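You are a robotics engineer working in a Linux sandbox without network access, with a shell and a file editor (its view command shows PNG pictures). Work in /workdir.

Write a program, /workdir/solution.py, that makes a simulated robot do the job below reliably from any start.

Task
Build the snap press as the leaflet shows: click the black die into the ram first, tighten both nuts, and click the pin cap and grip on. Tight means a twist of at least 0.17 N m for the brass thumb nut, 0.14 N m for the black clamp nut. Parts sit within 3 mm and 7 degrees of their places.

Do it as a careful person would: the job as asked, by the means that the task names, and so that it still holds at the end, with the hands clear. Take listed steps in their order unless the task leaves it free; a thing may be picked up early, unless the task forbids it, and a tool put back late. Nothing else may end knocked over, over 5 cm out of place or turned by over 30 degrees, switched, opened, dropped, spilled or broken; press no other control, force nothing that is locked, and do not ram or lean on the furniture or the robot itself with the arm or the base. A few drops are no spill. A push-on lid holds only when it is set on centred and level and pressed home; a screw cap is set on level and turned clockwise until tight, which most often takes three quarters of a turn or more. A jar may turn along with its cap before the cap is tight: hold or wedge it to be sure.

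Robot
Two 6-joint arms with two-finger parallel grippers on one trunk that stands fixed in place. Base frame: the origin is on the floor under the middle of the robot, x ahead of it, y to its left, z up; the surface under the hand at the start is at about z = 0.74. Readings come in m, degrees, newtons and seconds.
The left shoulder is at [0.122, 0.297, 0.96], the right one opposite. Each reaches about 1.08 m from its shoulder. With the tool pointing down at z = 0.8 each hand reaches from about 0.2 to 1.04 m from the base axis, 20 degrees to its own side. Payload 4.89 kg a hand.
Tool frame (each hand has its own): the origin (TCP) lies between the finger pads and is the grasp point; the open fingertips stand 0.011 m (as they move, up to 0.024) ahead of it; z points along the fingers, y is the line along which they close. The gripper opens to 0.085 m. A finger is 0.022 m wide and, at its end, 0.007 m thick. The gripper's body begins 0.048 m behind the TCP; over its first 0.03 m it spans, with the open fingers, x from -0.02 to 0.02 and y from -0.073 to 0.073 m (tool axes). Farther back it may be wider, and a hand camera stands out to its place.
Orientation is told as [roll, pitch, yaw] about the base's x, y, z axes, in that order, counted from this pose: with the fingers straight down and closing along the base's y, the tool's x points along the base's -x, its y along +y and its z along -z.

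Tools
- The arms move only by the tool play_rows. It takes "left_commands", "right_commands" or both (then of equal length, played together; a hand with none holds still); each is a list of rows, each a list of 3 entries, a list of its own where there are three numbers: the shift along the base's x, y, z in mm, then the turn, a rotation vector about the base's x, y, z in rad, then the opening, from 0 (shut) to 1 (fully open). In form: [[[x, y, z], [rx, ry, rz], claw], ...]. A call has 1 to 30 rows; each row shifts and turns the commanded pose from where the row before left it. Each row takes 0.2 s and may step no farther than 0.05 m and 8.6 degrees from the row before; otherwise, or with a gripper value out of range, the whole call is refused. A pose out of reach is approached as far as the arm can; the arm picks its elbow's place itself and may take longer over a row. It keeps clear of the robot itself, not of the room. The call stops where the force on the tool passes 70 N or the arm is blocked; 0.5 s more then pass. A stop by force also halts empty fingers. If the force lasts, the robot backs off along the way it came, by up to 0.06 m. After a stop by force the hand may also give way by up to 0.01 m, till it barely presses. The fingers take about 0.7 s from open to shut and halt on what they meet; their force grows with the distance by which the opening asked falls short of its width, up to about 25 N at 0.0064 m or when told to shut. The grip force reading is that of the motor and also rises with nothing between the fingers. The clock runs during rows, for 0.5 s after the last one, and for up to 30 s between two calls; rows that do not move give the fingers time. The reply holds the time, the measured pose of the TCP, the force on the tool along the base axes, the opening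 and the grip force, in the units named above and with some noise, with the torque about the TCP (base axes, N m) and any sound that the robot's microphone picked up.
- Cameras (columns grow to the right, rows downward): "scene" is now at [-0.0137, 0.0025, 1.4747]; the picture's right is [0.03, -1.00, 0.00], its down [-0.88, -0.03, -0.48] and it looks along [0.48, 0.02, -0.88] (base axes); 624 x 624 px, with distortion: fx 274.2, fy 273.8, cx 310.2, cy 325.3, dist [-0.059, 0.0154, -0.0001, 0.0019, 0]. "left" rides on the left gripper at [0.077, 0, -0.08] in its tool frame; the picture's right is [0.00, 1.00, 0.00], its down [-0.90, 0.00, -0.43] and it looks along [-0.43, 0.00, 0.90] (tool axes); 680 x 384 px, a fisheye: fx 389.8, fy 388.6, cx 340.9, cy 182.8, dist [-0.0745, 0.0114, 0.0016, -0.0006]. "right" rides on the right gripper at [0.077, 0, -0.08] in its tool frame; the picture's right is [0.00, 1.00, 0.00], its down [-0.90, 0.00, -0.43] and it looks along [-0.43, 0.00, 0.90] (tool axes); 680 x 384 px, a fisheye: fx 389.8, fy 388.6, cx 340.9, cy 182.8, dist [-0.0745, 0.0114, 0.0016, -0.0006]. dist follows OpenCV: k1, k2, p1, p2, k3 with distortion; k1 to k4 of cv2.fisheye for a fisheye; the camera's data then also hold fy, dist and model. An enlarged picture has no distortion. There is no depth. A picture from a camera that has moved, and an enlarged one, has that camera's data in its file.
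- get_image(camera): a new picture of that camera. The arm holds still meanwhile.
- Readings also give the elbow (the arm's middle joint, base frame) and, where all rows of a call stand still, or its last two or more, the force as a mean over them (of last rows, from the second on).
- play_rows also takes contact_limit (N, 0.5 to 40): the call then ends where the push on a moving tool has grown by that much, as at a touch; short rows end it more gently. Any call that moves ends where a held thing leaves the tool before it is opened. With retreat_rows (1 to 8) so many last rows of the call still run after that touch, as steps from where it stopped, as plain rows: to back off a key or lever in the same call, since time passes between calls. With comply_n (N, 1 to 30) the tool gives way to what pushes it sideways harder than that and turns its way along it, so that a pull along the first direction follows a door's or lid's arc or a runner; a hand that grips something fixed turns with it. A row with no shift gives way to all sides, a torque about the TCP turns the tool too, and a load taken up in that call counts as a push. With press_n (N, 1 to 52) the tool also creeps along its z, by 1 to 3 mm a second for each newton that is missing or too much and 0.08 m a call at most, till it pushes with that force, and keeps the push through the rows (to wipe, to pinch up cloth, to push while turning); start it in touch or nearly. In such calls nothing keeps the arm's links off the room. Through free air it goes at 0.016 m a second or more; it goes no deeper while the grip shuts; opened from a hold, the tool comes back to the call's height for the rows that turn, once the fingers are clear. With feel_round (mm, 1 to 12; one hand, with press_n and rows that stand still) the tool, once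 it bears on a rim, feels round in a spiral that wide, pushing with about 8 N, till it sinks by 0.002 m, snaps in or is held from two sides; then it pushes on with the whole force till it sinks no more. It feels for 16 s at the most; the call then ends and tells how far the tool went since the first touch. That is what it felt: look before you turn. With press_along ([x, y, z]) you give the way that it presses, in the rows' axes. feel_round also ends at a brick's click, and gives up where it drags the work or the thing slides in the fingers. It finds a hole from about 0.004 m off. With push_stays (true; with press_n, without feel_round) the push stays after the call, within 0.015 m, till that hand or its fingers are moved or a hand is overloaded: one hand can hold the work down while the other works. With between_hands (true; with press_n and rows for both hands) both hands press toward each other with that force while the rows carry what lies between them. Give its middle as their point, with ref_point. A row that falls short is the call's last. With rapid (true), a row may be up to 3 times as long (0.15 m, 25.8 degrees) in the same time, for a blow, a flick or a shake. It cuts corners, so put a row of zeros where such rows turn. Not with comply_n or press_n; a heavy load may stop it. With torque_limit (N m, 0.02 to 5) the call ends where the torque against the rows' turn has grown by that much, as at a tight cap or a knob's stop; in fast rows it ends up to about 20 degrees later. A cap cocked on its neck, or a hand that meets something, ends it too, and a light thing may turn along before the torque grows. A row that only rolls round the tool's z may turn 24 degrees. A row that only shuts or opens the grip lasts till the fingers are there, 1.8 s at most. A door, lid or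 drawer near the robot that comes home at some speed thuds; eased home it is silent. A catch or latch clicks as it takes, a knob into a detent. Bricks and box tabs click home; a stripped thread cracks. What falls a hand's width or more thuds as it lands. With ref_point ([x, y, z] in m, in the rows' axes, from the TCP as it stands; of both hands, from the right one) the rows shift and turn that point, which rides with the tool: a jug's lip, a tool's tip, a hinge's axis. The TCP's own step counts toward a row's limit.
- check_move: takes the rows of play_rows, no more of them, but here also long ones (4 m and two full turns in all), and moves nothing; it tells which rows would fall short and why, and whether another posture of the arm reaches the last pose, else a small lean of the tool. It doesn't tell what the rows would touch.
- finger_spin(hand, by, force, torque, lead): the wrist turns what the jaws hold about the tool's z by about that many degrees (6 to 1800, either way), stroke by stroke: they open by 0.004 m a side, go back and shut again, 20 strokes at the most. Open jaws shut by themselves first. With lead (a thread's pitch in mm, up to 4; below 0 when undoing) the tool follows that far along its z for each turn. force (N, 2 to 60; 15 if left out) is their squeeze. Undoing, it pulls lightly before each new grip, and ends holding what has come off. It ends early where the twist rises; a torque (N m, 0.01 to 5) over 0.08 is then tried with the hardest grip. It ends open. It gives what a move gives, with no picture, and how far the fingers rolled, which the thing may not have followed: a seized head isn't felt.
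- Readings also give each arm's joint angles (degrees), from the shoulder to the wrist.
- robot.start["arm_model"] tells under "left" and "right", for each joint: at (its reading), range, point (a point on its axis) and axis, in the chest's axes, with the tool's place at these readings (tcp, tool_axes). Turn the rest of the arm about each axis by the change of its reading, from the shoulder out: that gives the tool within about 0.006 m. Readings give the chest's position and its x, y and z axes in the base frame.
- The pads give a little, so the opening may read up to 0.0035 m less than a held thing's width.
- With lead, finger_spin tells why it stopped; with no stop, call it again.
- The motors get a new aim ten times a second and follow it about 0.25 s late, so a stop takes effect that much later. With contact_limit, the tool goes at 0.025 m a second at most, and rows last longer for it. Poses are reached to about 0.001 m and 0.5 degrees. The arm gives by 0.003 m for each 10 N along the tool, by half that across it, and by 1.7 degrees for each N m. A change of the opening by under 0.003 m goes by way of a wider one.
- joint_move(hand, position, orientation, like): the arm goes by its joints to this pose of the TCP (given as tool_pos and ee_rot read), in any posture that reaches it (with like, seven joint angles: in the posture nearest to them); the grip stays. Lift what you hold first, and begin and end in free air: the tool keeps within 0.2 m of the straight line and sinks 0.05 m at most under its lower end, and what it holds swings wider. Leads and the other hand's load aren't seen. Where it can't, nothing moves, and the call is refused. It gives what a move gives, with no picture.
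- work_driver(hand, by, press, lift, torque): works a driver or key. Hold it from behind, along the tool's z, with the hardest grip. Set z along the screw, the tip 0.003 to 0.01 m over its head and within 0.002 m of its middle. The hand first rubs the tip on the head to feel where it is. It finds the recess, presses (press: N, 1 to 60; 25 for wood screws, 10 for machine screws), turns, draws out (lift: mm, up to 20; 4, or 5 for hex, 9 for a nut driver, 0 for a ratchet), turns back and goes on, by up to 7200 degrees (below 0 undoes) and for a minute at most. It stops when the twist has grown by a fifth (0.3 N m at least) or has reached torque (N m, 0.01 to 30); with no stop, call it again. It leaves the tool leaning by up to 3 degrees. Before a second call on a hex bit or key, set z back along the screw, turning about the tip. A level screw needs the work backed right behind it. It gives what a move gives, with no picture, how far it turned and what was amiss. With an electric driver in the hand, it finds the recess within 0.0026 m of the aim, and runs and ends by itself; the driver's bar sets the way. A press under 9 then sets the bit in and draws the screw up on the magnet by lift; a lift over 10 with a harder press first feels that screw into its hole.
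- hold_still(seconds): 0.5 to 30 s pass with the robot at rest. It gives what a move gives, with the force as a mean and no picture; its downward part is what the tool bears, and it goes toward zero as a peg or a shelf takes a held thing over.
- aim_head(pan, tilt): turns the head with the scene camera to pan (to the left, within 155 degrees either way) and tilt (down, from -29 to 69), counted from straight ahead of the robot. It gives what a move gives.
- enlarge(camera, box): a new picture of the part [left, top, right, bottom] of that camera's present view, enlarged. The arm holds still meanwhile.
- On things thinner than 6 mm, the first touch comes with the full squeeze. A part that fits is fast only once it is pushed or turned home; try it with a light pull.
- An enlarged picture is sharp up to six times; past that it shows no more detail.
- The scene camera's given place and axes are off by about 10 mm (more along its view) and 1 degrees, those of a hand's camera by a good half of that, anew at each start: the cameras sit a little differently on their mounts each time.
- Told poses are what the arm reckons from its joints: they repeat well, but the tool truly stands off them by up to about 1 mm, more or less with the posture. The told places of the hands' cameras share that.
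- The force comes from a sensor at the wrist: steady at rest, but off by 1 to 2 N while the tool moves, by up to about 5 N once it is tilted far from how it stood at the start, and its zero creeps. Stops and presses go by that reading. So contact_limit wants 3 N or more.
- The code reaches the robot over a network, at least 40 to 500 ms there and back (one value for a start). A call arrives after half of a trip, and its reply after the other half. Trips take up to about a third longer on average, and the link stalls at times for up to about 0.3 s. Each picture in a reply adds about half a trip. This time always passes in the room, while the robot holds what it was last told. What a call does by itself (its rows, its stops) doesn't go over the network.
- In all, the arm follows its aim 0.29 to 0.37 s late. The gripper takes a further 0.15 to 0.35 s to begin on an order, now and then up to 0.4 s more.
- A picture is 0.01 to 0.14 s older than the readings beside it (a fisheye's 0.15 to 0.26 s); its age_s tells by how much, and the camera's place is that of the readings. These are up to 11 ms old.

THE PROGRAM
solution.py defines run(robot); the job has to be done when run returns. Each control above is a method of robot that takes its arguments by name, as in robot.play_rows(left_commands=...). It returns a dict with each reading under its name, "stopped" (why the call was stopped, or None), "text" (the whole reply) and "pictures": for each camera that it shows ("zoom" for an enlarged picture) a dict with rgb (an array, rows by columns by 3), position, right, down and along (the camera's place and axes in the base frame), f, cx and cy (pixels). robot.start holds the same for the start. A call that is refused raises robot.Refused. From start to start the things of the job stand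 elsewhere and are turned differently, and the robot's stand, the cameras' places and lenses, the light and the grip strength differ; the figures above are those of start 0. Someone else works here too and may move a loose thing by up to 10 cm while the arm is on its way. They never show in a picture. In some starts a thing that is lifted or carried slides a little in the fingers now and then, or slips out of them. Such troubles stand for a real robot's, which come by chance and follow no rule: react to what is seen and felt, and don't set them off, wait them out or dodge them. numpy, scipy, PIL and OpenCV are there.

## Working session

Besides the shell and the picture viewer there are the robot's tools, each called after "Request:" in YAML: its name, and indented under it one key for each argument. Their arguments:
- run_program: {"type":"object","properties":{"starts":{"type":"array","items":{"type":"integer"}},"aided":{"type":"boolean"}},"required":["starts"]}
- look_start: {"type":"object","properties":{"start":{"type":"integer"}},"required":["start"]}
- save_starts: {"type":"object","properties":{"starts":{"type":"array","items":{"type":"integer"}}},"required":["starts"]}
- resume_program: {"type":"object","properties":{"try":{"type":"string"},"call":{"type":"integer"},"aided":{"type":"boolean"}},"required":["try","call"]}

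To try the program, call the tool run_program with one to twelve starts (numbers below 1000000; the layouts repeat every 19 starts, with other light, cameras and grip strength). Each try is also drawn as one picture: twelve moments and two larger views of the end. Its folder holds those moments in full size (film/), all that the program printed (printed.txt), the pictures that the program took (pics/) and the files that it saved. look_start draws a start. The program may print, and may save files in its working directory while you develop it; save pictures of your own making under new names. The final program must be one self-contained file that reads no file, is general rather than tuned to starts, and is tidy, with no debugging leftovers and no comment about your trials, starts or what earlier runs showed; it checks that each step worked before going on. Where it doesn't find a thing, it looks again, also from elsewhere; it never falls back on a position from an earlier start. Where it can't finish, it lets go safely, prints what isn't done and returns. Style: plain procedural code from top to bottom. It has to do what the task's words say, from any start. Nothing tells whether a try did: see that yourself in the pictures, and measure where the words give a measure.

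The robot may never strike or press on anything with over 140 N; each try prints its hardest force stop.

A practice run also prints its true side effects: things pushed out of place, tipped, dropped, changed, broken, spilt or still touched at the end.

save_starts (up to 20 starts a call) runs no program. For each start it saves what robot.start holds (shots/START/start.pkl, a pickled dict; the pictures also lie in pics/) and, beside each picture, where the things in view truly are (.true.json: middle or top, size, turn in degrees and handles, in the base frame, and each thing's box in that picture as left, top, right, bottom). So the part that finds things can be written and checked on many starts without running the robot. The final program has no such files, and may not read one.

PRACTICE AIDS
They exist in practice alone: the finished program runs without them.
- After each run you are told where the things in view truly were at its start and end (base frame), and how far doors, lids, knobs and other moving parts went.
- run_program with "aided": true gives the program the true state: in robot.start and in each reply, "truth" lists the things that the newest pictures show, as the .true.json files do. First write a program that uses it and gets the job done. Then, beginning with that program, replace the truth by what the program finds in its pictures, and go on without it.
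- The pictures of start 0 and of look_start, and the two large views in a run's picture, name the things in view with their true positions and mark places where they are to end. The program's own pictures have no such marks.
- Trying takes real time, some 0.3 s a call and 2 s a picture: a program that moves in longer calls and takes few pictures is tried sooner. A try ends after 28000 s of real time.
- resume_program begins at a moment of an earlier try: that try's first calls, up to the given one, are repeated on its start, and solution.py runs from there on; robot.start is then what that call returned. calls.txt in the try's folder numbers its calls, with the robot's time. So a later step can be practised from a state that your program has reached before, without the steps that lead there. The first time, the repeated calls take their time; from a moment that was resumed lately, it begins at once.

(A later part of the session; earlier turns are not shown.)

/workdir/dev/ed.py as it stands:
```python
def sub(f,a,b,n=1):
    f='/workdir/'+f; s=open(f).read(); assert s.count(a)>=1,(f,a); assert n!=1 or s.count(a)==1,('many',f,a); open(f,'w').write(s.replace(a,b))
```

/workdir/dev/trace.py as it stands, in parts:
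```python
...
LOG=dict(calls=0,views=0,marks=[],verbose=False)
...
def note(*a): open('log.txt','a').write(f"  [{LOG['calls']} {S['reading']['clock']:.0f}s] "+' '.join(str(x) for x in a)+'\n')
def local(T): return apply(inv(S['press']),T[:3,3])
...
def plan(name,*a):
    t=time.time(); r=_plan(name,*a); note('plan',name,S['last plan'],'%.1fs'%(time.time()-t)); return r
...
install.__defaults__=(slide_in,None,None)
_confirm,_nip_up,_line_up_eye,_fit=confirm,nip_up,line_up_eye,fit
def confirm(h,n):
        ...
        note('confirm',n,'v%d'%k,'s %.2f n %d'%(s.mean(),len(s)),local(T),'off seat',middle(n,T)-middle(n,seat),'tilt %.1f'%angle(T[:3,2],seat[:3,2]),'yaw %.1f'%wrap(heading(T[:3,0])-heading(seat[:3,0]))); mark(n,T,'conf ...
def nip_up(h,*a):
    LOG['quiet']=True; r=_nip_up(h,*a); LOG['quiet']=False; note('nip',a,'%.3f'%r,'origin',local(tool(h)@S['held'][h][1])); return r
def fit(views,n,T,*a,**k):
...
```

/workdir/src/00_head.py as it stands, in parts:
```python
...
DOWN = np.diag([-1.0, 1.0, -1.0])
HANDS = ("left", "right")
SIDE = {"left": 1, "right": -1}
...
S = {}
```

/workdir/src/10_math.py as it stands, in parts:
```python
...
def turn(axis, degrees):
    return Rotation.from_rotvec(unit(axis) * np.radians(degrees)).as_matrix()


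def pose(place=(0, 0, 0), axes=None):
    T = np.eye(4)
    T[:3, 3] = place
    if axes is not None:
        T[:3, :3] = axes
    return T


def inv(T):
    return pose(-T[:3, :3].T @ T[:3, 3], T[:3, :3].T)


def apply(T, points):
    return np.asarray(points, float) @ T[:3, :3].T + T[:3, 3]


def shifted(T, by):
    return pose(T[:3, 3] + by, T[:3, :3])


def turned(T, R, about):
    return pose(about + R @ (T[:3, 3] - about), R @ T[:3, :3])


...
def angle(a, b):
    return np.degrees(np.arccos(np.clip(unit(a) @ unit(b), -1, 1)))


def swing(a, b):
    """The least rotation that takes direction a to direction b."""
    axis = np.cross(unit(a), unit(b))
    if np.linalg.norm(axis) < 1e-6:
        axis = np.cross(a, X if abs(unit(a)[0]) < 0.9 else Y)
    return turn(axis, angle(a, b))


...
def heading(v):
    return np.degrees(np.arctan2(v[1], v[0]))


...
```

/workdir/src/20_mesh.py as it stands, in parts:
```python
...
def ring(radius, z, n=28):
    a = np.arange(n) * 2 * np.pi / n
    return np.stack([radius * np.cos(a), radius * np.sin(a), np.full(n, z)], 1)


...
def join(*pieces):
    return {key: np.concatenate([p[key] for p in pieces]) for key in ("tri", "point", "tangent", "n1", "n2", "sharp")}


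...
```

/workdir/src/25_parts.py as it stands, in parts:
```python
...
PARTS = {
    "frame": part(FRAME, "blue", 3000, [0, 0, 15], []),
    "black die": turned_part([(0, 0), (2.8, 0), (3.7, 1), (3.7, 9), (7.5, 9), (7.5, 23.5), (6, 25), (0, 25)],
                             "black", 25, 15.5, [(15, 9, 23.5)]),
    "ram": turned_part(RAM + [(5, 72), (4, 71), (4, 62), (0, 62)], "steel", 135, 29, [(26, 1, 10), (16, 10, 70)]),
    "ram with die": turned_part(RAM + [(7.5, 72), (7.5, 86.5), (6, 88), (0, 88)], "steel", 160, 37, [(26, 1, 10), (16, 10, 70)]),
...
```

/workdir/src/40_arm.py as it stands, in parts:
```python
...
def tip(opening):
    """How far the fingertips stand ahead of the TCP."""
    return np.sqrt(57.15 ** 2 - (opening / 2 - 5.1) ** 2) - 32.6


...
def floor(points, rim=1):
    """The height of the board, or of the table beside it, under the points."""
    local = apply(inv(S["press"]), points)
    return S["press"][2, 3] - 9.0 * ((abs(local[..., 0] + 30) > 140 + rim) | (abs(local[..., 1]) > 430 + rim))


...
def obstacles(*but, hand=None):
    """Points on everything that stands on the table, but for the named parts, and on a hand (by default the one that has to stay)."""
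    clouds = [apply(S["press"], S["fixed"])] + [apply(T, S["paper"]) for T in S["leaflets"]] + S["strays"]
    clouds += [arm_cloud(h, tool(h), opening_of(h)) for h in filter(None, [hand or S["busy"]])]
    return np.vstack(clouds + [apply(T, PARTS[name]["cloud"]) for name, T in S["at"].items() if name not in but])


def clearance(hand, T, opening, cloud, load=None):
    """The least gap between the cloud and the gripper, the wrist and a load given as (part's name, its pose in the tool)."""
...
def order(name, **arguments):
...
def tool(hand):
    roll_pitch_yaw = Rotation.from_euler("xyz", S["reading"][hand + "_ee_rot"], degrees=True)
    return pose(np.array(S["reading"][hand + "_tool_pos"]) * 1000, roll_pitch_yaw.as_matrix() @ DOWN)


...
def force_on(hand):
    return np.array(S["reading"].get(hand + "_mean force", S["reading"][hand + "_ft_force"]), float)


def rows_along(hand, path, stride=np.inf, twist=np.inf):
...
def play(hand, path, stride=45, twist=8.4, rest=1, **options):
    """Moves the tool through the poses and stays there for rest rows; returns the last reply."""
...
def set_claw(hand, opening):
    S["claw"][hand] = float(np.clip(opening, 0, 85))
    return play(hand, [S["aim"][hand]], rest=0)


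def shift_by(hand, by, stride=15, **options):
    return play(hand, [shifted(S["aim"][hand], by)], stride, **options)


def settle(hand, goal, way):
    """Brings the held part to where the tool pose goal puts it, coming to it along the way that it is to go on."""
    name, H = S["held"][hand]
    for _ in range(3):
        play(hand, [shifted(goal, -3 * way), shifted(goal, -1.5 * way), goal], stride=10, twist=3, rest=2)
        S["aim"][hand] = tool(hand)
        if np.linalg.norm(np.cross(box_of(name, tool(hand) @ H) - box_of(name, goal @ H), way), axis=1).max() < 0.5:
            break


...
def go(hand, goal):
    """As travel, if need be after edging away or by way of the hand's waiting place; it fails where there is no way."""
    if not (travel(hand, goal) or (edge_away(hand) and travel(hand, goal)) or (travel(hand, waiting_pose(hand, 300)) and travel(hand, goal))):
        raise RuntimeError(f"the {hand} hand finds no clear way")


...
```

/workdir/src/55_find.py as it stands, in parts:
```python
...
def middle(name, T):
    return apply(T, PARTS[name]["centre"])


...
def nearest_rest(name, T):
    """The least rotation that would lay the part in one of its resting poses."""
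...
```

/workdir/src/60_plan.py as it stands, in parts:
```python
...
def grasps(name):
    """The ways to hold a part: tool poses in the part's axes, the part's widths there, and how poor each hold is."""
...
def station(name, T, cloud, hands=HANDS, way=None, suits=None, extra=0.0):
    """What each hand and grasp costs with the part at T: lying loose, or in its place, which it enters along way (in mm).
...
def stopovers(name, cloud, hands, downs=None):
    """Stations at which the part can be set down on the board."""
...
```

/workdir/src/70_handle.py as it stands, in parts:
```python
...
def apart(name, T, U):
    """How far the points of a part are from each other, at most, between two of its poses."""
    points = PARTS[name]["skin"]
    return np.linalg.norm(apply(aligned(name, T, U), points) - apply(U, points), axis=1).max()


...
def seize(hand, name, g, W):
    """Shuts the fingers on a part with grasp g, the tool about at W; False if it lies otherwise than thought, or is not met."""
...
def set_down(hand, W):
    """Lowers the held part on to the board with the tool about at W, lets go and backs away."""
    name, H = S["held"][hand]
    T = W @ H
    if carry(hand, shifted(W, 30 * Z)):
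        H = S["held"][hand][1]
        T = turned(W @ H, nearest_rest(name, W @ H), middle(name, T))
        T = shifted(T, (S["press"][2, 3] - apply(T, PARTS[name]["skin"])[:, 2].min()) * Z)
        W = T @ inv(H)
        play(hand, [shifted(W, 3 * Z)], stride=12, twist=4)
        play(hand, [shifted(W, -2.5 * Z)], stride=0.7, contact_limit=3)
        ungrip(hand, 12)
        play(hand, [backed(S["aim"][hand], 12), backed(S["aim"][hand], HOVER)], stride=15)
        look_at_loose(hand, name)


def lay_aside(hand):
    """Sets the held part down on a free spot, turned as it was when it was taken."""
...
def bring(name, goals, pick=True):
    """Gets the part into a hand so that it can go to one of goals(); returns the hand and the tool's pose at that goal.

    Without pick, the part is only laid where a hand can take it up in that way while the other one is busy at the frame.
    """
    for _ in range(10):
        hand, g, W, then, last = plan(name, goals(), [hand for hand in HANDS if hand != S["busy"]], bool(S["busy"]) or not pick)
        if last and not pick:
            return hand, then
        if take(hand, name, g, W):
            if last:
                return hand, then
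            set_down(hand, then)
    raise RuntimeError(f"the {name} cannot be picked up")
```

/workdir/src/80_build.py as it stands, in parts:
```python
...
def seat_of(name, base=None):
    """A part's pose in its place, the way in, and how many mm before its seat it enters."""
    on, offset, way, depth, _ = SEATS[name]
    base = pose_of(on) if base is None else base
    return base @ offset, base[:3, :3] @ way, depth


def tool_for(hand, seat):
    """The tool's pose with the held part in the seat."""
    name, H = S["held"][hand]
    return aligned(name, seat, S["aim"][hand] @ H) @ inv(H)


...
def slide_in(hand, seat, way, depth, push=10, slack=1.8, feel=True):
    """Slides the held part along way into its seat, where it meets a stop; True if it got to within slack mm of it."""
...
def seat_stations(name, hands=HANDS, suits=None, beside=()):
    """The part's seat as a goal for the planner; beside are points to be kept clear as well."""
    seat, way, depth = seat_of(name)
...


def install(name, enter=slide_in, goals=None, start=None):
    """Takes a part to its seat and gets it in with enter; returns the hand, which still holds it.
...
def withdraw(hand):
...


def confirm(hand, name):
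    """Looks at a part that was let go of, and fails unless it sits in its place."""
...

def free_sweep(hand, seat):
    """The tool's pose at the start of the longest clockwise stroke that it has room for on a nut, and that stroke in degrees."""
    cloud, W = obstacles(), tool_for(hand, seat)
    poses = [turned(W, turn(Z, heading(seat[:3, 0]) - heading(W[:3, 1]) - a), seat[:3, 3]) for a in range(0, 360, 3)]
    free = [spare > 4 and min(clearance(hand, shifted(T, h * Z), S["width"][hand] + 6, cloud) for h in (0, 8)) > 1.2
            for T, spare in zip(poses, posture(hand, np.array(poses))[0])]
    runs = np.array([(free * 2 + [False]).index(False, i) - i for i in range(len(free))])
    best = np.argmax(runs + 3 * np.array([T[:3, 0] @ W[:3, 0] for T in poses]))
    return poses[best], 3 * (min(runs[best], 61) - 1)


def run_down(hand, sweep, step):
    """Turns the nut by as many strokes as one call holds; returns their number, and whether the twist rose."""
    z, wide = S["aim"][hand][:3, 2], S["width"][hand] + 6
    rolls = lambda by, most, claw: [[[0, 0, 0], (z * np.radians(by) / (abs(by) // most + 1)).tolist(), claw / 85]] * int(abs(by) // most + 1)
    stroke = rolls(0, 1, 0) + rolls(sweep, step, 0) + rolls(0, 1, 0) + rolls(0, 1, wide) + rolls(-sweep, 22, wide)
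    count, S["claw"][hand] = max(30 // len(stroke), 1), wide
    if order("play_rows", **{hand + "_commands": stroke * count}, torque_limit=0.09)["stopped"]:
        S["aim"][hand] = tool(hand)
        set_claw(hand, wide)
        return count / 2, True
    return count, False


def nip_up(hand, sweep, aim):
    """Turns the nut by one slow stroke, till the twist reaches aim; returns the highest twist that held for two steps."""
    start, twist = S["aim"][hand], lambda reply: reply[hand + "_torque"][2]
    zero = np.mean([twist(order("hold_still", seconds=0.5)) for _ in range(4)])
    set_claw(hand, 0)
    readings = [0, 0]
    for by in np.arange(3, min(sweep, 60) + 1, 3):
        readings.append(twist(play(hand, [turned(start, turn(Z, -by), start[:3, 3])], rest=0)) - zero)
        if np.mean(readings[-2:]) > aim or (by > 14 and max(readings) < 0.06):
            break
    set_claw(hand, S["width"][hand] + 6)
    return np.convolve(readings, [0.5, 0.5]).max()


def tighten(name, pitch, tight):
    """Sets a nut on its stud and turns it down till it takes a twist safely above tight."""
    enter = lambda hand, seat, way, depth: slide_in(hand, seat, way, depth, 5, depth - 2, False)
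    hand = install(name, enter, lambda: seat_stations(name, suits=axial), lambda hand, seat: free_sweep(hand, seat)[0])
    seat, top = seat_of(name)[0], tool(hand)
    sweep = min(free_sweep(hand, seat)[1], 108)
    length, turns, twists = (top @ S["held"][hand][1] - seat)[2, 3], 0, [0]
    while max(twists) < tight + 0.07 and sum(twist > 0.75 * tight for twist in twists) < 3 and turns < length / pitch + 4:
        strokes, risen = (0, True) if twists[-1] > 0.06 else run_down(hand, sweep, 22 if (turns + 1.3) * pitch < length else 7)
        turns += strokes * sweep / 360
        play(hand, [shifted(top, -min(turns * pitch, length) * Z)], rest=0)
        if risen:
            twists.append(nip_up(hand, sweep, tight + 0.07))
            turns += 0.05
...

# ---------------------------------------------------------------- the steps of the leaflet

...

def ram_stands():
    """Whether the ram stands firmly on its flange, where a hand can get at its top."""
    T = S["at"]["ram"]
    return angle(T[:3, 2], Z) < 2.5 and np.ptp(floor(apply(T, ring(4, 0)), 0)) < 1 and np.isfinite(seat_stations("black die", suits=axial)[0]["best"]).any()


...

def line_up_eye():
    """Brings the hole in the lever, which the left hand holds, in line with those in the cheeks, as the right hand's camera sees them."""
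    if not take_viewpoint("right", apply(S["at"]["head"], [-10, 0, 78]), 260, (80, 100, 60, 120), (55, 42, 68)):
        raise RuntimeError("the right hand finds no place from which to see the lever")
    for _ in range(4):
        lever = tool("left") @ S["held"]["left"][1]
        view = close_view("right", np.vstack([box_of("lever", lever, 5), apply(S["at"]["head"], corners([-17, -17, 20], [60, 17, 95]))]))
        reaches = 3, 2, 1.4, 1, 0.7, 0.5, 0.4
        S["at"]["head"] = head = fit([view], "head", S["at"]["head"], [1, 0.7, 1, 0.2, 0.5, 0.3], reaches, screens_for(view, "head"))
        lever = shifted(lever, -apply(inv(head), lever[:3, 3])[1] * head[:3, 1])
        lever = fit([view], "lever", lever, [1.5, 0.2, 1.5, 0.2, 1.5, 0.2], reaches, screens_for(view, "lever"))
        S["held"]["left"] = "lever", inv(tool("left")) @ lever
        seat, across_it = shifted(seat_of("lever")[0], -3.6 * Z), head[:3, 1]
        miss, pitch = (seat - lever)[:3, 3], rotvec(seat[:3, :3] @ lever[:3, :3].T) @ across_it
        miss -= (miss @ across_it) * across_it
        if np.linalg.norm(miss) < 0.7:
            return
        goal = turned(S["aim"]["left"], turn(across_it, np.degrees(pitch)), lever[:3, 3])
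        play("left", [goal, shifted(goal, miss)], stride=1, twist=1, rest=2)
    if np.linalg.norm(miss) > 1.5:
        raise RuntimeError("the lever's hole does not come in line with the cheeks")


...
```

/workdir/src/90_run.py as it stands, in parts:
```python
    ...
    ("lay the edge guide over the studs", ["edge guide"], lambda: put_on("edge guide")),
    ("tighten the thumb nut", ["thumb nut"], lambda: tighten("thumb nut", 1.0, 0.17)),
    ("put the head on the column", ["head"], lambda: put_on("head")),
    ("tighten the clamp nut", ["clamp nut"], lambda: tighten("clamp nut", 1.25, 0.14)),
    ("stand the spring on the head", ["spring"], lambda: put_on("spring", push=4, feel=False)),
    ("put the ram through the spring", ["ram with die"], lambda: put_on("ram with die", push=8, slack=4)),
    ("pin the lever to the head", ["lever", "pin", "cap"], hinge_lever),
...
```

```bash
cd /workdir && grep -n -A14 "plan ram with die" runs/027_start12/log.txt | cut -c1-330 | head -40; grep -n -B3 -A3 "pop" runs/012_start12/log.txt | cut -c1-300 | head -30;  grep -n -A9 "plan ram with die" runs/027_start14/log.txt | cut -c1-300 | head -14
```

```text
79:  [284 684s] plan ram with die (11.2, [('left', 60), ('left', 34), ('right', 41), ('right', 46)]) 7.4s
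80-  [290 704s] loose ram with die v53 l 1.01 moved 1.4 [ 0.14  1.31 -0.16] at [ 77.64 424.95  -0.2 ] tilt 0.1
81-  [295 712s] in hand ram with die v54 l 1.17 mid [ 3.02  0.28 19.78] d [-0.56  0.28  0.1 ] [ 0.3  -0.07  0.52] op 15.6 Fz -2.3 tool [ 0.77  0.16 -0.12]
82-  [299 722s] in hand ram with die v55 l 1.11 mid [ 2.31  0.21 20.21] d [-0.7  -0.07  0.44] [-0.12  0.46 -0.21] op 15.6 Fz -0.5 tool [-0.56  0.14  0.32]
83-  [301 725s] play_rows left {'contact_limit': 3} at [-117.64 -137.29   29.38] F [ 0.9 -2.6  0.6] M [0.3  0.13 0.18] op 15.6 {'stopped': 'stopped in row 7 (left hand): the force on the too', 'heard': 'pop'}
84-  [304 729s] loose ram with die v56 l 1.11 moved 2.6 [ 2.17 -0.98 -0.39] at [ -75.3  -161.34   13.59] tilt 94.1
85:  [304 729s] plan ram with die (4.7, [('right', 41), ('right', 46)]) 2.6s
86-  [310 746s] loose ram with die v57 l 1.06 moved 0.4 [0.21 0.16 0.04] at [ -75.14 -161.25   13.68] tilt 94.2
87-  [315 754s] in hand ram with die v58 l 1.10 mid [19.29  0.21 40.06] d [0.13 0.21 0.59] [-0.07  1.59  0.08] op 25.6 Fz -3.9 tool [ 0.14 -0.13  0.32]
88-  [315 754s] vantage ram with die [0. 0. 0.] tool z [ 0.71  0.18 -0.68] x [-0.66 -0.18 -0.73]
89-  [317 761s] play_rows right {} at [-68.23  -4.11 265.88] F [-2.7  1.2 -2.5] M [-0.14 -0.37 -0.17] op 25.6 {'heard': 'thud'}
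90-  [319 763s] in hand ram with die v59 l 0.71 mid [18.49  0.28 40.17] d [-0.8   0.07  0.11] [-0.   -1.91  0.01] op 25.6 Fz -1.6 tool [-0.15  0.22 -0.05]
91-  [320 763s] sight head v60 s 0.88 n 156 d seat [-0.95  0.68 -0.12] [ 0.02 -0.04  0.05]
92-  [324 776s] play_rows right {'contact_limit': 8} at [-67.03  -3.51 186.78] F [-2.2  1.3 -1.3] M [-0.21 -0.18 -0.15] op 25.6 {}
93-  [325 782s] play_rows right {'contact_limit': 8} at [-66.63  -3.2  150.38] F [-3.7  0.5  4.8] M [-0.2  -0.5  -0.17] op 25.6 {}
94-  [327 784s] slid ram with die True off [-1.17 -0.75  0.03] origin [-52.98   0.46 146.15] load [1.52 0.69 1.18]
95-  [330 787s] confirm ram with die v61 s 0.72 n 150 [-53.19   0.49 146.2 ] off seat [-1.17 -0.75  0.08] tilt 0.3 yaw -165.1
96-  [331 789s] == 8 put the ram through the spring True
97-  [331 789s] plan pin (12.6, [('right', 45), ('right', 35), ('right', 5), ('right', 15)]) 19.5s
98-  [334 815s] loose pin v62 l 1.22 moved 0.4 [ 0.19 -0.22  0.23] at [ -29.82 -176.22   18.32] tilt 90.1
99-  [339 822s] in hand pin v63 l 1.00 mid [-18.59  -0.23   9.89] d [-0.27 -0.23 -0.01] [ 0.02 -0.24 -0.01] op 7.6 Fz -3.3 tool [ 0.53 -0.33  0.36]
22-  [70 119s] [-2.6 -1.5 34.8] [ 79.96 424.24  58.01]
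23-  [71 120s] hold_still right {'seconds': 1} at [ -97.28 -461.9   339.7 ] F [ 0.53 -0.57 -0.25] M [0.11 0.09 0.  ] op 85.2 {}
24-  [73 124s] hold_still right {'seconds': 1} at [ -96.78 -461.6   339.6 ] F [ 0.91 -0.55 -0.73] M [ 0.06  0.09 -0.01] op 85.2 {}
25:  [75 126s] play_rows left {'contact_limit': 3} at [ 78.65 424.25  94.1 ] F [ 0.9 -0.9  2.1] M [0.08 0.03 0.02] op 14.9 {'stopped': 'stopped in row 4 (left hand): the force on the too', 'heard': 'pop'}
26-  [79 130s] hold_still right {'seconds': 0.5} at [ -96.18 -461.5   339.6 ] F [ 0.05  0.22 -0.5 ] M [-0.01  0.01 -0.01] op 85.2 {}
27-== die in call 79 t 130
28-  [79 130s] plan brass die (np.float64(1.5269914156513242), np.int64(0), [('right', 0), ('right', 0)]) 6.7s
78:  [299 782s] plan ram with die (11.9, [('right', 45), ('right', 49), ('left', 56), ('left', 31)]) 16.1s
79-  [302 805s] loose ram with die v52 l 0.71 moved 2.6 [ 1.98  1.72 -0.02] at [-15.45 407.21   0.05] tilt 0.1
80-  [307 813s] in hand ram with die v53 l 0.97 mid [-6.78  0.06 14.99] d [-0.4   0.06 -0.3 ] [-0.12  0.94  0.11] op 16.0 Fz -1.2 tool [0.17 0.03 0.43]
81-  [310 820s] in hand ram with die v54 l 1.03 mid [-6.61 -0.02 14.83] d [ 0.17 -0.09 -0.16] [ 0.06  0.18 -0.06] op 16.0 Fz 1.7 tool [ 0.79 -0.92  0.23]
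82-  [312 825s] play_rows right {'contact_limit': 3} at [-24.13 304.8   23.98] F [-2.   0.1  3.1] M [ 0.25 -0.01  0.18] op 16.0 {'stopped': 'stopped in row 9 (right hand): the force on the to'}
83-  [315 829s] loose ram with die v55 l 1.13 moved 3.2 [1.55 1.56 1.89] at [ -0.48 268.82  13.73] tilt 94.1
84:  [315 829s] plan ram with die (5.5, [('left', 56), ('left', 31)]) 7.3s
85-  [321 855s] loose ram with die v56 l 1.11 moved 1.8 [ 0.45 -1.73 -0.15] at [ -0.01 267.11  13.61] tilt 94.2
86-  [326 864s] in hand ram with die v57 l 1.14 mid [12.43  0.02 46.96] d [-0.93  0.02  0.34] [-0.36  0.02  0.21] op 25.7 Fz -2.0 tool [ 0.25  0.37 -0.04]
87-  [326 864s] vantage ram with die [0. 0. 0.] tool z [ 0.36 -0.36 -0.86] x [-0.61  0.61 -0.51]
88-  [329 871s] in hand ram with die v58 l 0.91 mid [12.24  0.06 47.21] d [-0.19  0.04  0.25] [-0.13  0.04  0.08] op 25.7 Fz -0.9 tool [-0.18  0.08  0.46]
89-  [330 871s] sight head v59 s 0.64 n 180 d seat [-0.75 -1.42 -0.19] [ 0.24 -0.23  0.08]
90-  [333 883s] play_rows left {'contact_limit': 8} at [-59.92   8.24 192.48] F [ 1.3 -0.3 -0.7] M [0.17 0.22 0.  ] op 25.7 {}
91-  [334 889s] play_rows left {'contact_limit': 8} at [-59.62   8.44 156.48] F [0.9 0.  4. ] M [0.18 0.15 0.  ] op 25.7 {}
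```

```bash
cd /workdir && cp -r src /tmp/src_backup_1 && cat dev/ed.py && python3 - <<'E'
exec(open('dev/ed.py').read())
s=open('src/80_build.py').read()
a=s.index('def run_down('); b=s.index('# ---------------------------------------------------------------- the steps of the leaflet')
s=s[:a]+'''def run_down(hand, sweep, step):
    """Turns the nut by as many strokes as one call holds; returns their number, or 0 if the twist rose."""
    z, wide = S["aim"][hand][:3, 2], S["width"][hand] + 6
    rolls = lambda by, most, claw: [[[0, 0, 0], (z * np.radians(by) / (abs(by) // most + 1)).tolist(), claw / 85]] * int(abs(by) // most + 1)
    stroke = rolls(0, 1, 0) + rolls(sweep, step, 0) + rolls(0, 1, 0) + rolls(0, 1, wide) + rolls(-sweep, 22, wide)
    count, S["claw"][hand] = max(30 // len(stroke), 1), wide
    if order("play_rows", **{hand + "_commands": stroke * count}, torque_limit=0.09)["stopped"]:
        S["aim"][hand] = tool(hand)
        set_claw(hand, wide)
        return 0
    return count


def on_stud(name):
    T, (seat, _, depth) = S["at"].get(name), seat_of(name)
    return T is not None and apart(name, T, seat) < depth + 3 and np.linalg.norm((T - seat)[:2, 3]) < 3.5 and angle(T[:3, 2], Z) < 8


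def screw_on(name, pitch):
    """Sets a nut on its stud, or takes hold of it there, and turns it down till the twist rises."""
    goals, seat = lambda: seat_stations(name, suits=axial), seat_of(name)[0]
    if on_stud(name):
        hand, g, _, W, _ = plan(name, goals(), HANDS)
        W = free_sweep(hand, shifted(W, S["at"][name][:3, 3] - seat[:3, 3]), grasps(name)[1][g])[0]
        if not seize(hand, name, g, W):
            raise RuntimeError(f"the {name} cannot be gripped on its stud")
    else:
        enter = lambda hand, seat, way, depth: slide_in(hand, seat, way, depth, 5, depth - 2, False)
        hand = install(name, enter, goals, lambda hand, seat: free_sweep(hand, tool_for(hand, seat), S["width"][hand])[0])
    top, sweep = tool(hand), min(free_sweep(hand, tool_for(hand, seat), S["width"][hand])[1], 108)
    length, turns, rises = (top @ S["held"][hand][1] - seat)[2, 3], 0, 0
    while rises < 2 and turns < length / pitch + 4:
        strokes = run_down(hand, sweep, 22 if (turns + 1.3) * pitch < length and not rises else 7)
        turns, rises = turns + max(strokes, 0.3) * sweep / 360, 0 if strokes else rises + 1
        play(hand, [shifted(top, -min(turns * pitch, length) * Z)], rest=0)
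    withdraw(hand)
    confirm(hand, name)


def pinch_round(name, aim):
    """Turns a nut by one stroke between the shut fingertips of both hands, till the twist reaches aim; returns the twist.

    Two arms bear on the rim far harder than one pair of jaws, which slips on smooth metal before the nut is tight.
    """
    radius, centre = PARTS[name]["holds"][0][0] / 2, np.r_[S["at"][name][:2, 3], seat_of(name)[0][2, 3] + 11.5]
    ways, start = {hand: SIDE[hand] * S["press"][:3, :2] for hand in HANDS}, {}
    for hand in sorted(HANDS, key=lambda hand: np.linalg.norm(tool(hand)[:3, 3] - centre)):
        R, S["claw"][hand] = S["press"][:3, :3] @ turn(X, -42 * SIDE[hand]) @ DOWN, 0
        start[hand] = pose(centre + ways[hand] @ [-1, radius + 4] - R @ [0, -7 * SIDE[hand], tip(0)], R)
        go(hand, shifted(start[hand], 40 * Z))
    for hand in HANDS:
        if play(hand, [shifted(start[hand], 12 * Z), start[hand]], stride=7, rest=3, contact_limit=7)["stopped"]:
            raise RuntimeError(f"the {hand} hand does not get down beside the {name}")
        S["idle"][hand] = force_on(hand)
        shift_by(hand, ways[hand] @ [0, -8], 1, contact_limit=4)
    twist, load = 0, dict.fromkeys(HANDS, (0, 0))
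    for step in range(21):
        move_both({hand: ways[hand] @ [0.75 * (step > 3), np.clip(0.17 * (load[hand][1] - 30), -2, 1)] for hand in HANDS})
        load = {hand: (force_on(hand) - S["idle"][hand]) @ ways[hand] for hand in HANDS}
        twist = max(twist, -(load["left"][0] + load["right"][0]) * radius / 1000)
        if twist > aim or (step > 2 and min(load["left"][1], load["right"][1]) < 10):
            break
    move_both({hand: ways[hand] @ [-1.5, 9] for hand in HANDS})
    move_both(dict.fromkeys(HANDS, 40 * Z))
    return twist


def tighten(name, tight):
    """Turns a nut that is down till it takes a good two times the twist that counts as tight."""
    for _ in range(4):
        twist = pinch_round(name, 2.1 * tight)
        if twist > 1.7 * tight:
            print(f"The {name} takes a twist of {twist:.2f} N m.")
            return
    raise RuntimeError(f"the {name} takes a twist of only {twist:.2f} N m")


'''+s[b:]
open('src/80_build.py','w').write(s)
sub('src/80_build.py','''def free_sweep(hand, seat):
    """The tool's pose at the start of the longest clockwise stroke that it has room for on a nut, and that stroke in degrees."""
    cloud, W = obstacles(), tool_for(hand, seat)
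    poses = [turned(W, turn(Z, heading(seat[:3, 0]) - heading(W[:3, 1]) - a), seat[:3, 3]) for a in range(0, 360, 3)]
    free = [spare > 4 and min(clearance(hand, shifted(T, h * Z), S["width"][hand] + 6, cloud) for h in (0, 8)) > 1.2''',
'''def free_sweep(hand, W, width):
    """The tool's pose at the start of the longest clockwise stroke that it has room for at W, and that stroke in degrees."""
    cloud = obstacles("thumb nut", "clamp nut")
    poses = [turned(W, turn(Z, heading(S["press"][:3, 0]) - heading(W[:3, 1]) - a), W[:3, 3]) for a in range(0, 360, 3)]
    free = [spare > 4 and min(clearance(hand, shifted(T, h * Z), width + 6, cloud) for h in (0, 8)) > 1.2''')
sub('src/40_arm.py','''def settle(hand, goal, way):''','''def move_both(by):
    """Shifts both tools at once, each by its own step, and lets them come to rest."""
    goals = {hand: shifted(S["aim"][hand], by[hand]) for hand in HANDS}
    reply = order("play_rows", **{hand + "_commands": rows_along(hand, [goals[hand]] * 3) for hand in HANDS})
    S["aim"] = {hand: tool(hand) for hand in HANDS} if reply["stopped"] else goals


def settle(hand, goal, way):''')
sub('src/90_run.py','''    ("tighten the thumb nut", ["thumb nut"], lambda: tighten("thumb nut", 1.0, 0.17)),''','''    ("screw the thumb nut on", ["thumb nut"], lambda: screw_on("thumb nut", 1.0)),
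    ("tighten the thumb nut", [], lambda: tighten("thumb nut", 0.17)),''')
sub('src/90_run.py','''    ("tighten the clamp nut", ["clamp nut"], lambda: tighten("clamp nut", 1.25, 0.14)),''','''    ("screw the clamp nut on", ["clamp nut"], lambda: screw_on("clamp nut", 1.25)),
    ("tighten the clamp nut", [], lambda: tighten("clamp nut", 0.14)),''')
sub('src/90_run.py','''lambda: put_on("ram with die", push=8, slack=4)),''','''put_ram_in),''')
sub('src/70_handle.py','''        T = turned(W @ H, nearest_rest(name, W @ H), middle(name, T))
        T = shifted(T, (S["press"][2, 3] - apply(T, PARTS[name]["skin"])[:, 2].min()) * Z)
        W = T @ inv(H)
        play(hand, [shifted(W, 3 * Z)], stride=12, twist=4)
        play(hand, [shifted(W, -2.5 * Z)], stride=0.7, contact_limit=3)
''','''        T = turned(W @ H, nearest_rest(name, W @ H), middle(name, T))
        if name == "ram with die":
            T = turned(T, swing(T[:3, 2], T[:3, 2] + 0.03 * Z), middle(name, T))  # A push from the side would unlatch the die.
        T = shifted(T, (S["press"][2, 3] + 2.5 - apply(T, PARTS[name]["skin"])[:, 2].min()) * Z)
        play(hand, [shifted(T @ inv(H), 3 * Z), T @ inv(H)], stride=12, twist=4, rest=3)
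        idle = force_on(hand)
        for _ in range(10):
            shift_by(hand, -0.55 * Z, rest=2)
            if (force_on(hand) - idle)[2] > 1.4:
                break
''')
sub('src/70_handle.py','''            set_down(hand, then)
    raise''','''            set_down(hand, then)
            if latched and not S["clicked"]:
                raise RuntimeError(f"a latch came undone as the {name} was set down")
    raise''')
sub('src/70_handle.py','''    """
    for _ in range(10):
        hand, g, W, then, last''','''    """
    latched = S["clicked"]
    for _ in range(10):
        hand, g, W, then, last''')
s=open('src/80_build.py').read()
a=s.index('def ram_stands('); b=s.index('def line_up_eye')
s=s[:a]+'''def ram_stands(name):
    """Whether the ram stands firmly on its flange, where a hand can get at its top."""
    T, (seat, way, depth) = S["at"][name], seat_of("black die", S["at"][name])
    return angle(T[:3, 2], Z) < 2.5 and np.ptp(floor(apply(T, ring(4, 0)), 0)) < 1 \\
        and np.isfinite(station("black die", seat, obstacles(name, "black die"), HANDS, (depth + 15) * way, axial)["best"]).any()


def click_die():
    """Stands the ram on its flange and clicks the die into it; a die that has come unlatched is taken out and put in anew."""
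    name = "ram with die" if "ram with die" in S["at"] else "ram"
    for _ in range(3):
        if not ram_stands(name):
            set_down(*bring(name, lambda: stopovers(name, obstacles(name), HANDS, [-Z])))
    if name != "ram":
        S["at"]["ram"] = S["at"].pop(name)
        S["at"]["black die"] = seat_of("black die")[0]
    hand = install("black die", click_in)
    withdraw(hand)
    confirm(hand, "black die")
    del S["at"]["black die"]
    S["at"]["ram with die"] = S["at"].pop("ram")


def put_on(name, push=10, slack=1.8, feel=True):
    hand = install(name, lambda *place: slide_in(*place, push, slack, feel))
    withdraw(hand)
    confirm(hand, name)


def put_ram_in():
    if not S["clicked"]:
        click_die()
    hand = install("ram with die", lambda *place: slide_in(*place, 8, 4))
    if not S["clicked"]:
        shift_by(hand, 100 * Z, 6)
        raise RuntimeError("the black die came unlatched on its way in")
    withdraw(hand)
    confirm(hand, "ram with die")


'''+s[b:]
open('src/80_build.py','w').write(s)
sub('dev/trace.py','''_confirm,_nip_up,_line_up_eye,_fit=confirm,nip_up,line_up_eye,fit''','''_confirm,_pinch_round,_line_up_eye,_fit=confirm,pinch_round,line_up_eye,fit''')
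sub('dev/trace.py','''def nip_up(h,*a):
    LOG['quiet']=True; r=_nip_up(h,*a); LOG['quiet']=False; note('nip',a,'%.3f'%r,'origin',local(tool(h)@S['held'][h][1])); return r''',
'''_move_both=move_both
def move_both(by):
    _move_both(by); LOG.setdefault('pinch',[]).append('/'.join('%.0f,%.0f'%tuple((force_on(h)-S['idle'][h])@S['press'][:3,:2]*[-SIDE[h],SIDE[h]]) for h in HANDS))
def pinch_round(*a):
    LOG['pinch']=[]; r=_pinch_round(*a); note('pinch',a,'%.3f'%r,*LOG['pinch']); return r''')
E
cat src/50_survey.py src/55_find.py; grep -n "==" runs/027_start12/log.txt
```

```text
def sub(f,a,b,n=1):
    f='/workdir/'+f; s=open(f).read(); assert s.count(a)>=1,(f,a); assert n!=1 or s.count(a)==1,('many',f,a); open(f,'w').write(s.replace(a,b))


# ---------------------------------------------------------------- where the board and the cameras really are

def tint(view, points):
    """The middling colour at those of the points that the view takes in."""
    uv = project(view, points)
    return np.median(sample(view["rgb"], uv[inside(view, uv)][None])[0], axis=0)


def mat_points():
    x, y = np.meshgrid(np.arange(-160, 101, 17), np.arange(-420, 421, 17))
    return apply(S["press"], np.stack([x, y, 0 * x], -1)[abs(y) > 75])


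def fixtures(view, P, lines=True):
    things = np.vstack([FRAME["tri"], FITTINGS["tri"]])
    return [(view, FRAME, P, None), (view, FITTINGS, P, apply(P, FRAME["tri"])),
            (view, GRID if lines else BOARD, P, apply(P, things))]


def refixed(view, fix):
    return dict(view, T=view["told"] @ fix)


def find_board(view):
    """The rough pose of the press, from the green of its board."""
    best, start = (-np.inf, None), S["press"]
    for yaw in range(-30, 31, 2):
        P = pose(start[:3, 3], turn(Z, yaw))
        x, y = np.meshgrid(np.arange(-500, 501, 5.0), np.arange(-850, 851, 5.0))
        r, g, b = np.moveaxis(np.log(sample(view["rgb"], project(view, apply(P, np.stack([x, y, 0 * x], -1)))) + 6.0), 2, 0)
        green = (g - r).clip(-0.3, 0.45)
        inner, outer = cv2.blur(green, (57, 173)), cv2.blur(green, (65, 181))
        score = (inner - (outer * 65 * 181 - inner * 57 * 173) / (65 * 181 - 57 * 173))[86:-86, 28:-28]
        at = np.unravel_index(score.argmax(), score.shape)
        if score[at] > best[0]:
            best = score[at], P @ pose([x[86:, 28:][at] + 30, y[86:, 28:][at], 0])
    if best[0] < 0.1:
        raise RuntimeError("the kit's board is not in sight")
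    return best[1]


def align_scene(views, reaches, lines):
    """Corrects the scene camera's pose by the board and the frame; returns the corrected views."""
    fix, aim = S["fix"]["scene"], pose(apply(inv(views[0]["told"] @ S["fix"]["scene"]), S["press"][:3, 3]))
    fixed = lambda x: fix @ nudged(aim, x) @ inv(aim)
    x = adjust(lambda x: [item for view in views for item in fixtures(refixed(view, fixed(x)), S["press"], lines)],
               [15, 15, 20, 0.03, 0.03, 0.03], reaches)
    S["fix"]["scene"] = fixed(x)
    return [refixed(view, fixed(x)) for view in views]


def find_leaflet(view):
    """The pose of the leaflet that stands behind the board, from its white face; None if none shows."""
    P = S["press"]
    paper = (hue(view, "steel") > 0.3) | (view["rgb"].min(2) > 235)
    paper = cv2.morphologyEx(paper.astype(np.uint8), cv2.MORPH_OPEN, np.ones((3, 3)))
    paper = cv2.morphologyEx(paper, cv2.MORPH_CLOSE, np.ones((25, 25))).astype(np.float32)
    y, up = np.meshgrid(np.arange(-250, 251, 10.0) + 5, np.arange(-35, 100, 10.0))
    face = np.stack([up * np.where(up > 0, 97 / 265, 1), y, up.clip(0)], -1).reshape(-1, 3)
    sign = np.where((abs(y) < 210) & (up > 0), 1.0, -1.0).ravel()
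    guesses = [P @ pose([x, side, -9], turn(Z, yaw)) for x in range(115, 260, 8) for side in range(-200, 201, 10) for yaw in range(-24, 25, 3)]
    scores = (sample(paper, project(view, np.array([apply(T, face) for T in guesses]))) - 0.5) @ sign / len(sign)
    if scores.max() < 0.2:
        return None
    moved = lambda x: nudged(guesses[scores.argmax()], [x[0], x[1], 0, 0, 0, x[2]] * np.ones(6))
    return moved(adjust(lambda x: [(view, LEAFLET, moved(x), apply(P, FRAME["tri"]))], [8, 8, 0.05], (6, 4, 2)))


def move_world(P):
    """Takes P as the press's pose, and everything that was found beside the press along with it."""
    change = P @ inv(S["press"])
    told = S["lens"]["scene"]["told"]
    S["fix"]["scene"] = inv(told) @ change @ told @ S["fix"]["scene"]
    S.update(press=P, at={name: change @ T for name, T in S["at"].items()}, leaflets=[change @ T for T in S["leaflets"]],
             strays=[apply(change, cloud) for cloud in S["strays"]])


def align_hands(views, board_known):
    """Finds how the hands' cameras sit on their mounts, and where the press stands, from views of the frame and the board's lines."""
    P, centre, fix = S["press"], apply(S["press"], [0, 0, 15]), dict(S["fix"])
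    press = lambda x: nudged(P, np.r_[x[:3], 0, 0, x[3]])
    fixes = lambda x: {hand: nudged(fix[hand], x[4 + 6 * i:10 + 6 * i]) for i, hand in enumerate(HANDS)}
    spread = np.array(([0.3, 0.3, 0.3, 0.001] if board_known else [20, 20, 5, 0.03]) + [5, 5, 12, 0.012, 0.012, 0.012] * 2)
    seen = []
    for view in views:
        if inside(view, project(view, centre), 40):
            _, _, slide = scan(view, FRAME, "blue", S["fixed"][np.abs(S["fixed"][:, 1]) < 61], [P], centre, 60, 55)[0]
            seen.append((view, project(view, centre) + slide))
    misses = lambda x: np.concatenate([x / spread] + [
        (project(refixed(view, fixes(x)[view["camera"]]), apply(press(x), [0, 0, 15])) - uv) / 3 for view, uv in seen])
    x = least_squares(misses, np.zeros(16), x_scale=spread, loss="soft_l1").x
    for reaches, lines in (((10, 7, 5), False), ((5, 3, 2, 1.5, 1, 1), True)):
        staged = lambda x: [item for view in views for item in fixtures(refixed(view, fixes(x)[view["camera"]]), press(x), lines)]
        x = adjust(staged, spread, reaches, x, 400)
    move_world(press(x))
    S["fix"].update(fixes(x))
    return min(np.concatenate([support(*item, 0.6) for item in fixtures(refixed(view, S["fix"][view["camera"]]), S["press"])[::2]]).mean()
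               for view in views)


# ---------------------------------------------------------------- finding parts

def middle(name, T):
    return apply(T, PARTS[name]["centre"])


def grounded(name, T, eye):
    """T slid along the line of sight till the part rests on the board or table."""
    ray = middle(name, T) - eye
    for _ in range(2):
        points = apply(T, PARTS[name]["skin"])
        least, most = ((points[:, 2] - floor(points, rim)).min() for rim in (3, -3))
        T = shifted(T, -ray * (max(least, 0) + min(most, 0)) / ray[2])
    return T


def may_lean(name, T):
    """Whether the part lies over the board's edge or against one of its fittings."""
    points = apply(T, PARTS[name]["skin"])
    heights = np.r_[floor(points, 3), floor(points, -3)]
    low, high = points.min(0)[None], points.max(0)[None]
    return np.ptp(heights) > 1 or box_gap(apply(S["press"], S["fixed"][S["fixed"][:, 2] > 3]), low, high) < 4


def nearest_rest(name, T):
    """The least rotation that would lay the part in one of its resting poses."""
    down = -T[2, :3]
    ways = PARTS[name]["rests"]
    if PARTS[name]["spins"]:
        ways = [turn(Z, heading(down)) @ way for way in ways]
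    return swing(T[:3, :3] @ min(ways, key=lambda way: angle(way, down)), -Z)


def fit(views, name, T, spread, reaches, screens=None):
    """The pose near T that fits the views best; spread is how far off T may be, in mm and degrees about the base's axes."""
    centre = pose(middle(name, T))
    moved = lambda x: nudged(centre, x) @ inv(centre) @ T
    spread = np.r_[spread[:3], np.radians(spread[3:])]
    return moved(adjust(lambda x: [(view, PARTS[name]["shape"], moved(x), screens) for view in views], spread, reaches))


def likeness(view, name, T, screens=None, loose=False):
    """About 1 where the picture shows the part at T, and under 0.5 where it does not."""
    info, centre = PARTS[name], middle(name, T)
    scale = pixels_per_mm(view, centre)
    edges = support(view, info["shape"], T, screens, 0.3 + 0.35 / scale + 0.3 * (name == "spring")).mean()
    small = cropped(view, project(view, centre), (1.4 * info["size"] + 6) * scale, min(1, 45 / info["size"] / scale))
    body, colour = silhouette(small, info["shape"], T), hue(small, info["colour"])
    free = np.ones_like(body) if screens is None else 1 - silhouette(small, dict(tri=screens), np.eye(4))
    halo = (cv2.dilate(body, np.ones((11, 11))) - cv2.dilate(body, np.ones((3, 3)))) * free
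    filled, spilt, clear = ((c * mask).sum() / (mask.sum() + 1) for c, mask in ((colour, body * free), (colour, halo), (hue(small, "ground"), halo)))
    shown = inside(view, project(view, apply(T, info["skin"]))).mean()
    score = edges + 0.4 * (min(filled * (2.5 if info["colour"] == "steel" else 1.2), 1) - 1.5 * spilt) - loose * max(0.45 - clear, 0)
    return score * min(shown + 0.15, 1)


def identify(view, name, uv, window, screens=None, guess=None):
    """The likeness and the pose of the best fit of a loose part near the pixel uv."""
    info, eye = PARTS[name], view["T"][:3, 3]
    centred = lambda R, at: grounded(name, pose(spot_at(view, at, S["press"][2, 3]) - R @ info["centre"], R), eye)
    kinds = [[centred(turn(Z, yaw) @ swing(down, -Z), uv) for yaw in
              ([0] if info["spins"] and abs(down[2]) > 0.99 else range(0, 360, 12 if info["spins"] else 8))] for down in info["rests"]]
    if info["spins"] and any(may_lean(name, T) for kind in kinds for T in kind[::6]):
        kinds.append([centred(turn(Z, yaw) @ turn(Y, tilt), uv) for tilt in (20, 42, 65, 115, 140) for yaw in range(0, 360, 24)])
    kind_of = {id(T): k for k, kind in enumerate(kinds) for T in kind}
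    ranked = scan(view, info["shape"], info["colour"], info["cloud"], sum(kinds, []), middle(name, kinds[0][0]), info["size"], window)
    tried, best = [], (-1, None)
    if guess is not None and ranked:
        ranked.append((ranked[0][0], guess, project(view, middle(name, guess)) - uv))
    for rough, T, slide in ranked:
        kind, axes = kind_of.get(id(T), -1), T[:3, 2:3] if info["spins"] else T[:3, :3]
        alike = [other for k, other in tried if k == kind]
        if rough > ranked[0][0] - 0.2 and len(alike) < 3 - (len(tried) > 4) * 2 and all(np.abs(axes - other).max() > 0.3 for other in alike):
            tried.append((kind, axes))
            T = centred(T[:3, :3], uv + slide)
            lean = 15 if kind == len(info["rests"]) else 7 if kind < 0 or may_lean(name, T) else 0.2
            coarse = max(info["size"] / 11, 2)
            for reaches in ((coarse, coarse, coarse * 0.6), (coarse * 0.6, 1, 0.8, 0.6)):
                T = grounded(name, fit([view], name, T, [5, 5, 0.3, lean, lean, 10], reaches, screens), eye)
            tilt = np.degrees(np.linalg.norm(rotvec(nearest_rest(name, T))))
            best = max(best, (likeness(view, name, T, screens, True) - min(tilt, 10) * 0.008, T), key=lambda b: b[0])
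    return best


def blobs(view, colour, known):
    """The middles, in pixels, and the areas, in square mm, of the patches of a colour outside the known mask."""
    scale = pixels_per_mm(view, spot_at(view, np.array(view["rgb"].shape[1::-1]) / 2, S["press"][2, 3]))
    disc = lambda mm: cv2.getStructuringElement(cv2.MORPH_ELLIPSE, (int(mm * scale) | 1,) * 2)
    mask = (hue(view, colour) > 0.5).astype(np.uint8) * (1 - cv2.dilate(known, disc(4)))
    if colour == "steel":
        mask = cv2.morphologyEx(mask, cv2.MORPH_CLOSE, disc(2.5))
    mask = cv2.morphologyEx(cv2.morphologyEx(mask, cv2.MORPH_OPEN, disc(3.5)), cv2.MORPH_CLOSE, disc(7))
    _, _, stats, middles = cv2.connectedComponentsWithStats(mask)
    return [(uv, area / scale ** 2) for uv, area in zip(middles[1:], stats[1:, 4]) if area > 30 * scale ** 2]


def search(view, names, screens=None):
    """Looks for the named parts in an enlarged picture; returns the pose of each that it finds."""
    things = [(FRAME, S["press"]), (FITTINGS, S["press"])] + [(LEAFLET, T) for T in S["leaflets"]]
    things += [(PARTS[name]["shape"], T) for name, T in S["at"].items() if name not in names]
    things += [(dict(tri=screens), np.eye(4))] * (screens is not None)
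    known, found = np.max([silhouette(view, *thing) for thing in things], axis=0), {}
    for colour in sorted({PARTS[name]["colour"] for name in names}):
        kin, spots = [name for name in names if PARTS[name]["colour"] == colour], blobs(view, colour, known)
        scores, poses = np.zeros((len(kin), len(spots))), {}
        for i, j in np.ndindex(scores.shape):
            info, (uv, area) = PARTS[kin[i]], spots[j]
            share = area / np.sort(info["high"] - info["low"])[1:].prod()
            if (0.02 if colour == "steel" else 0.1) < share < 3.5:
                window = info["size"] * (0.9 if colour == "steel" or share < 0.35 else 0.45)
                scores[i, j], poses[i, j] = identify(view, kin[i], uv, window, screens)
        for i, j in sorted(zip(*linear_sum_assignment(scores * (scores > 0.68), maximize=True)), key=lambda ij: -scores[ij]):
            if scores[i, j] > 0.68 and not any(overlap(kin[i], poses[i, j], *other) for other in found.items()):
                found[kin[i]] = poses[i, j]
                S.setdefault("scores", {})[kin[i]] = scores[i, j]
    return found


def overlap(name, T, other, U):
    """Whether two parts at these poses would take up the same room."""
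    near = lambda a, A, b, B: np.linalg.norm(apply(A, PARTS[a]["cloud"]) - middle(b, B), axis=1).min() < 12
    return near(name, T, other, U) or near(other, U, name, T)


def screens_for(view, *but):
    """The triangles of all that may hide something in the view: the frame, the fingers and every part but the named ones."""
    things = [(PARTS[name]["shape"], T) for name, T in dict(S["at"], frame=S["press"]).items() if name not in but] + [(FITTINGS, S["press"])]
    tri = [apply(T, shape["tri"]) for shape, T in things]
    for hand, load in S["held"].items():
        T = view["tool"] if hand == view["camera"] else tool(hand)
        tri.append(finger_mesh(hand, T))
        if load and load[0] not in but:
            tri.append(apply(T @ load[1], PARTS[load[0]]["shape"]["tri"]))
    tri = np.vstack(tri)
    uv = project(view, tri)
    return tri[(uv.max(1) > 0).all(1) & (uv.min(1) < view["rgb"].shape[1::-1]).all(1)]


def scene_tiles():
    """Enlarged pictures from the scene camera that cover the board and the table around it."""
    return [close_view("scene", apply(S["press"], corners([x - 150, y - 145, 0], [x + 150, y + 145, 40])), 2)
            for x in (-140, 160) for y in (420, 140, -140, -420)]


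def take_stock(view, names):
    """Looks for the named parts in a view, twice, as one part may hide another; returns those not found."""
    for _ in range(2):
        found = search(view, names, screens_for(view, *names)) if names else {}
        S["at"].update(found)
        names = [name for name in names if name not in found]
        if not found:
            break
    return names


def take_viewpoint(hand, target, distance, yaws, slants):
    """Takes the hand's camera to the first place that it reaches of those from which it sees the target so; False if there is none."""
    cloud = obstacles(hand=OTHER[hand])
    for T in (viewpoint(hand, target, distance, yaw, slant) for slant in slants for yaw in yaws):
        if posture(hand, T)[0] > 3 and clearance(hand, T, 85, cloud) > 20 and travel(hand, T):
            set_claw(hand, 85)
            return True
    return False


def wide_view(hand):
    return close_view(hand, apply(tool(hand), corners([-200, -200, 81], [200, 200, 81])))


def seek(names):
    """Finds the named parts anew: with the scene camera, then with each hand's camera from several places."""
    for name in names:
        S["at"].pop(name, None)
    free = [hand for hand in HANDS if not S["held"][hand]]
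    for hand in free:
        park(hand)
    names = take_stock(plan_view(scene_tiles(), [-285, -560], [300, 560], 1.6), names)
    for x, y in ((-170, 350), (-170, 90), (90, 350), (90, 130), (-60, 540), (-60, 230)):
        for hand in free:
            target = apply(S["press"], [x, SIDE[hand] * y, 0])
            yaws = heading(target - S["arm"][hand]["base"]) + np.array([0, 45, -45, 90, -90, 135, -135])
            if names and take_viewpoint(hand, target, 360, yaws, (8, 20, 32)):
                names = take_stock(wide_view(hand), names)
                park(hand)
    if names:
        raise RuntimeError("not found: " + ", ".join(names))


def survey():
    """Finds the board, the leaflet and every part, and how the three cameras really sit."""
    for hand in HANDS:
        park(hand)
    order("aim_head", pan=0, tilt=56)
    S["press"] = find_board(whole_view("scene"))
    sight = S["press"][:3, 3] - S["lens"]["scene"]["T"][:3, 3]
    order("aim_head", pan=float(heading(sight)), tilt=float(90 - angle(sight, -Z)))
    view = whole_view("scene")
    S["press"] = find_board(view)
    for depth in (0, 30, -30):
        S["fix"]["scene"] = pose([0, 0, depth])
        view, = align_scene([view], (20, 14, 10, 7, 5, 4, 3), False)
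        tiles = align_scene(scene_tiles(), (5, 3, 2, 1), True)
        if np.concatenate([support(*fixtures(tile, S["press"])[2], 0.6) for tile in tiles]).mean() > 0.6:
            break
    else:
        raise RuntimeError("the board does not look as it should")
    plan = plan_view(tiles, [-285, -560], [300, 560], 1.6)
    S["mat"]["scene"] = tint(plan, mat_points())
    S["leaflets"] = [T for T in [find_leaflet(plan)] if T is not None]
    S["at"] = {name: S["press"] @ T for name, T in CRADLED.items()}
    missing = take_stock(plan, [name for name in PARTS if name not in (*CRADLED, "frame", "ram with die")])
    views = []
    for hand in HANDS:
        set_claw(hand, 85)
        for y, yaw, slant, distance in ((110, 0, 8, 400), (50, -80, 25, 340), (40, 0, 45, 330), (50, 80, 22, 340)):
            if travel(hand, viewpoint(hand, apply(S["press"], [-40, SIDE[hand] * y, 0]), distance, SIDE[hand] * yaw, slant)):
                views.append(wide_view(hand))
                S["mat"].setdefault(hand, tint(views[-1], mat_points()))
        park(hand)
    if len(S["mat"]) < 3 or align_hands(views, False) < 0.25:
        raise RuntimeError("the hands' cameras do not make out the frame")
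    if missing:
        seek(missing)
1:  [47 82s] == 0 find the kit True
11:  [65 113s] == 1 click the black die into the ram True
21:  [86 154s] == 2 put the brass die in the anvil True
33:  [112 203s] == 3 lay the edge guide over the studs True
45:  [180 450s] == 4 tighten the thumb nut True
56:  [206 502s] == 5 put the head on the column True
68:  [266 656s] == 6 tighten the clamp nut True
78:  [284 684s] == 7 stand the spring on the head True
96:  [331 789s] == 8 put the ram through the spring True
136:  [427 994s] == 9 pin the lever to the head True
148:  [468 1053s] == 10 click the cap on the pin True
158:  [490 1091s] == 11 click the grip on the lever True
```

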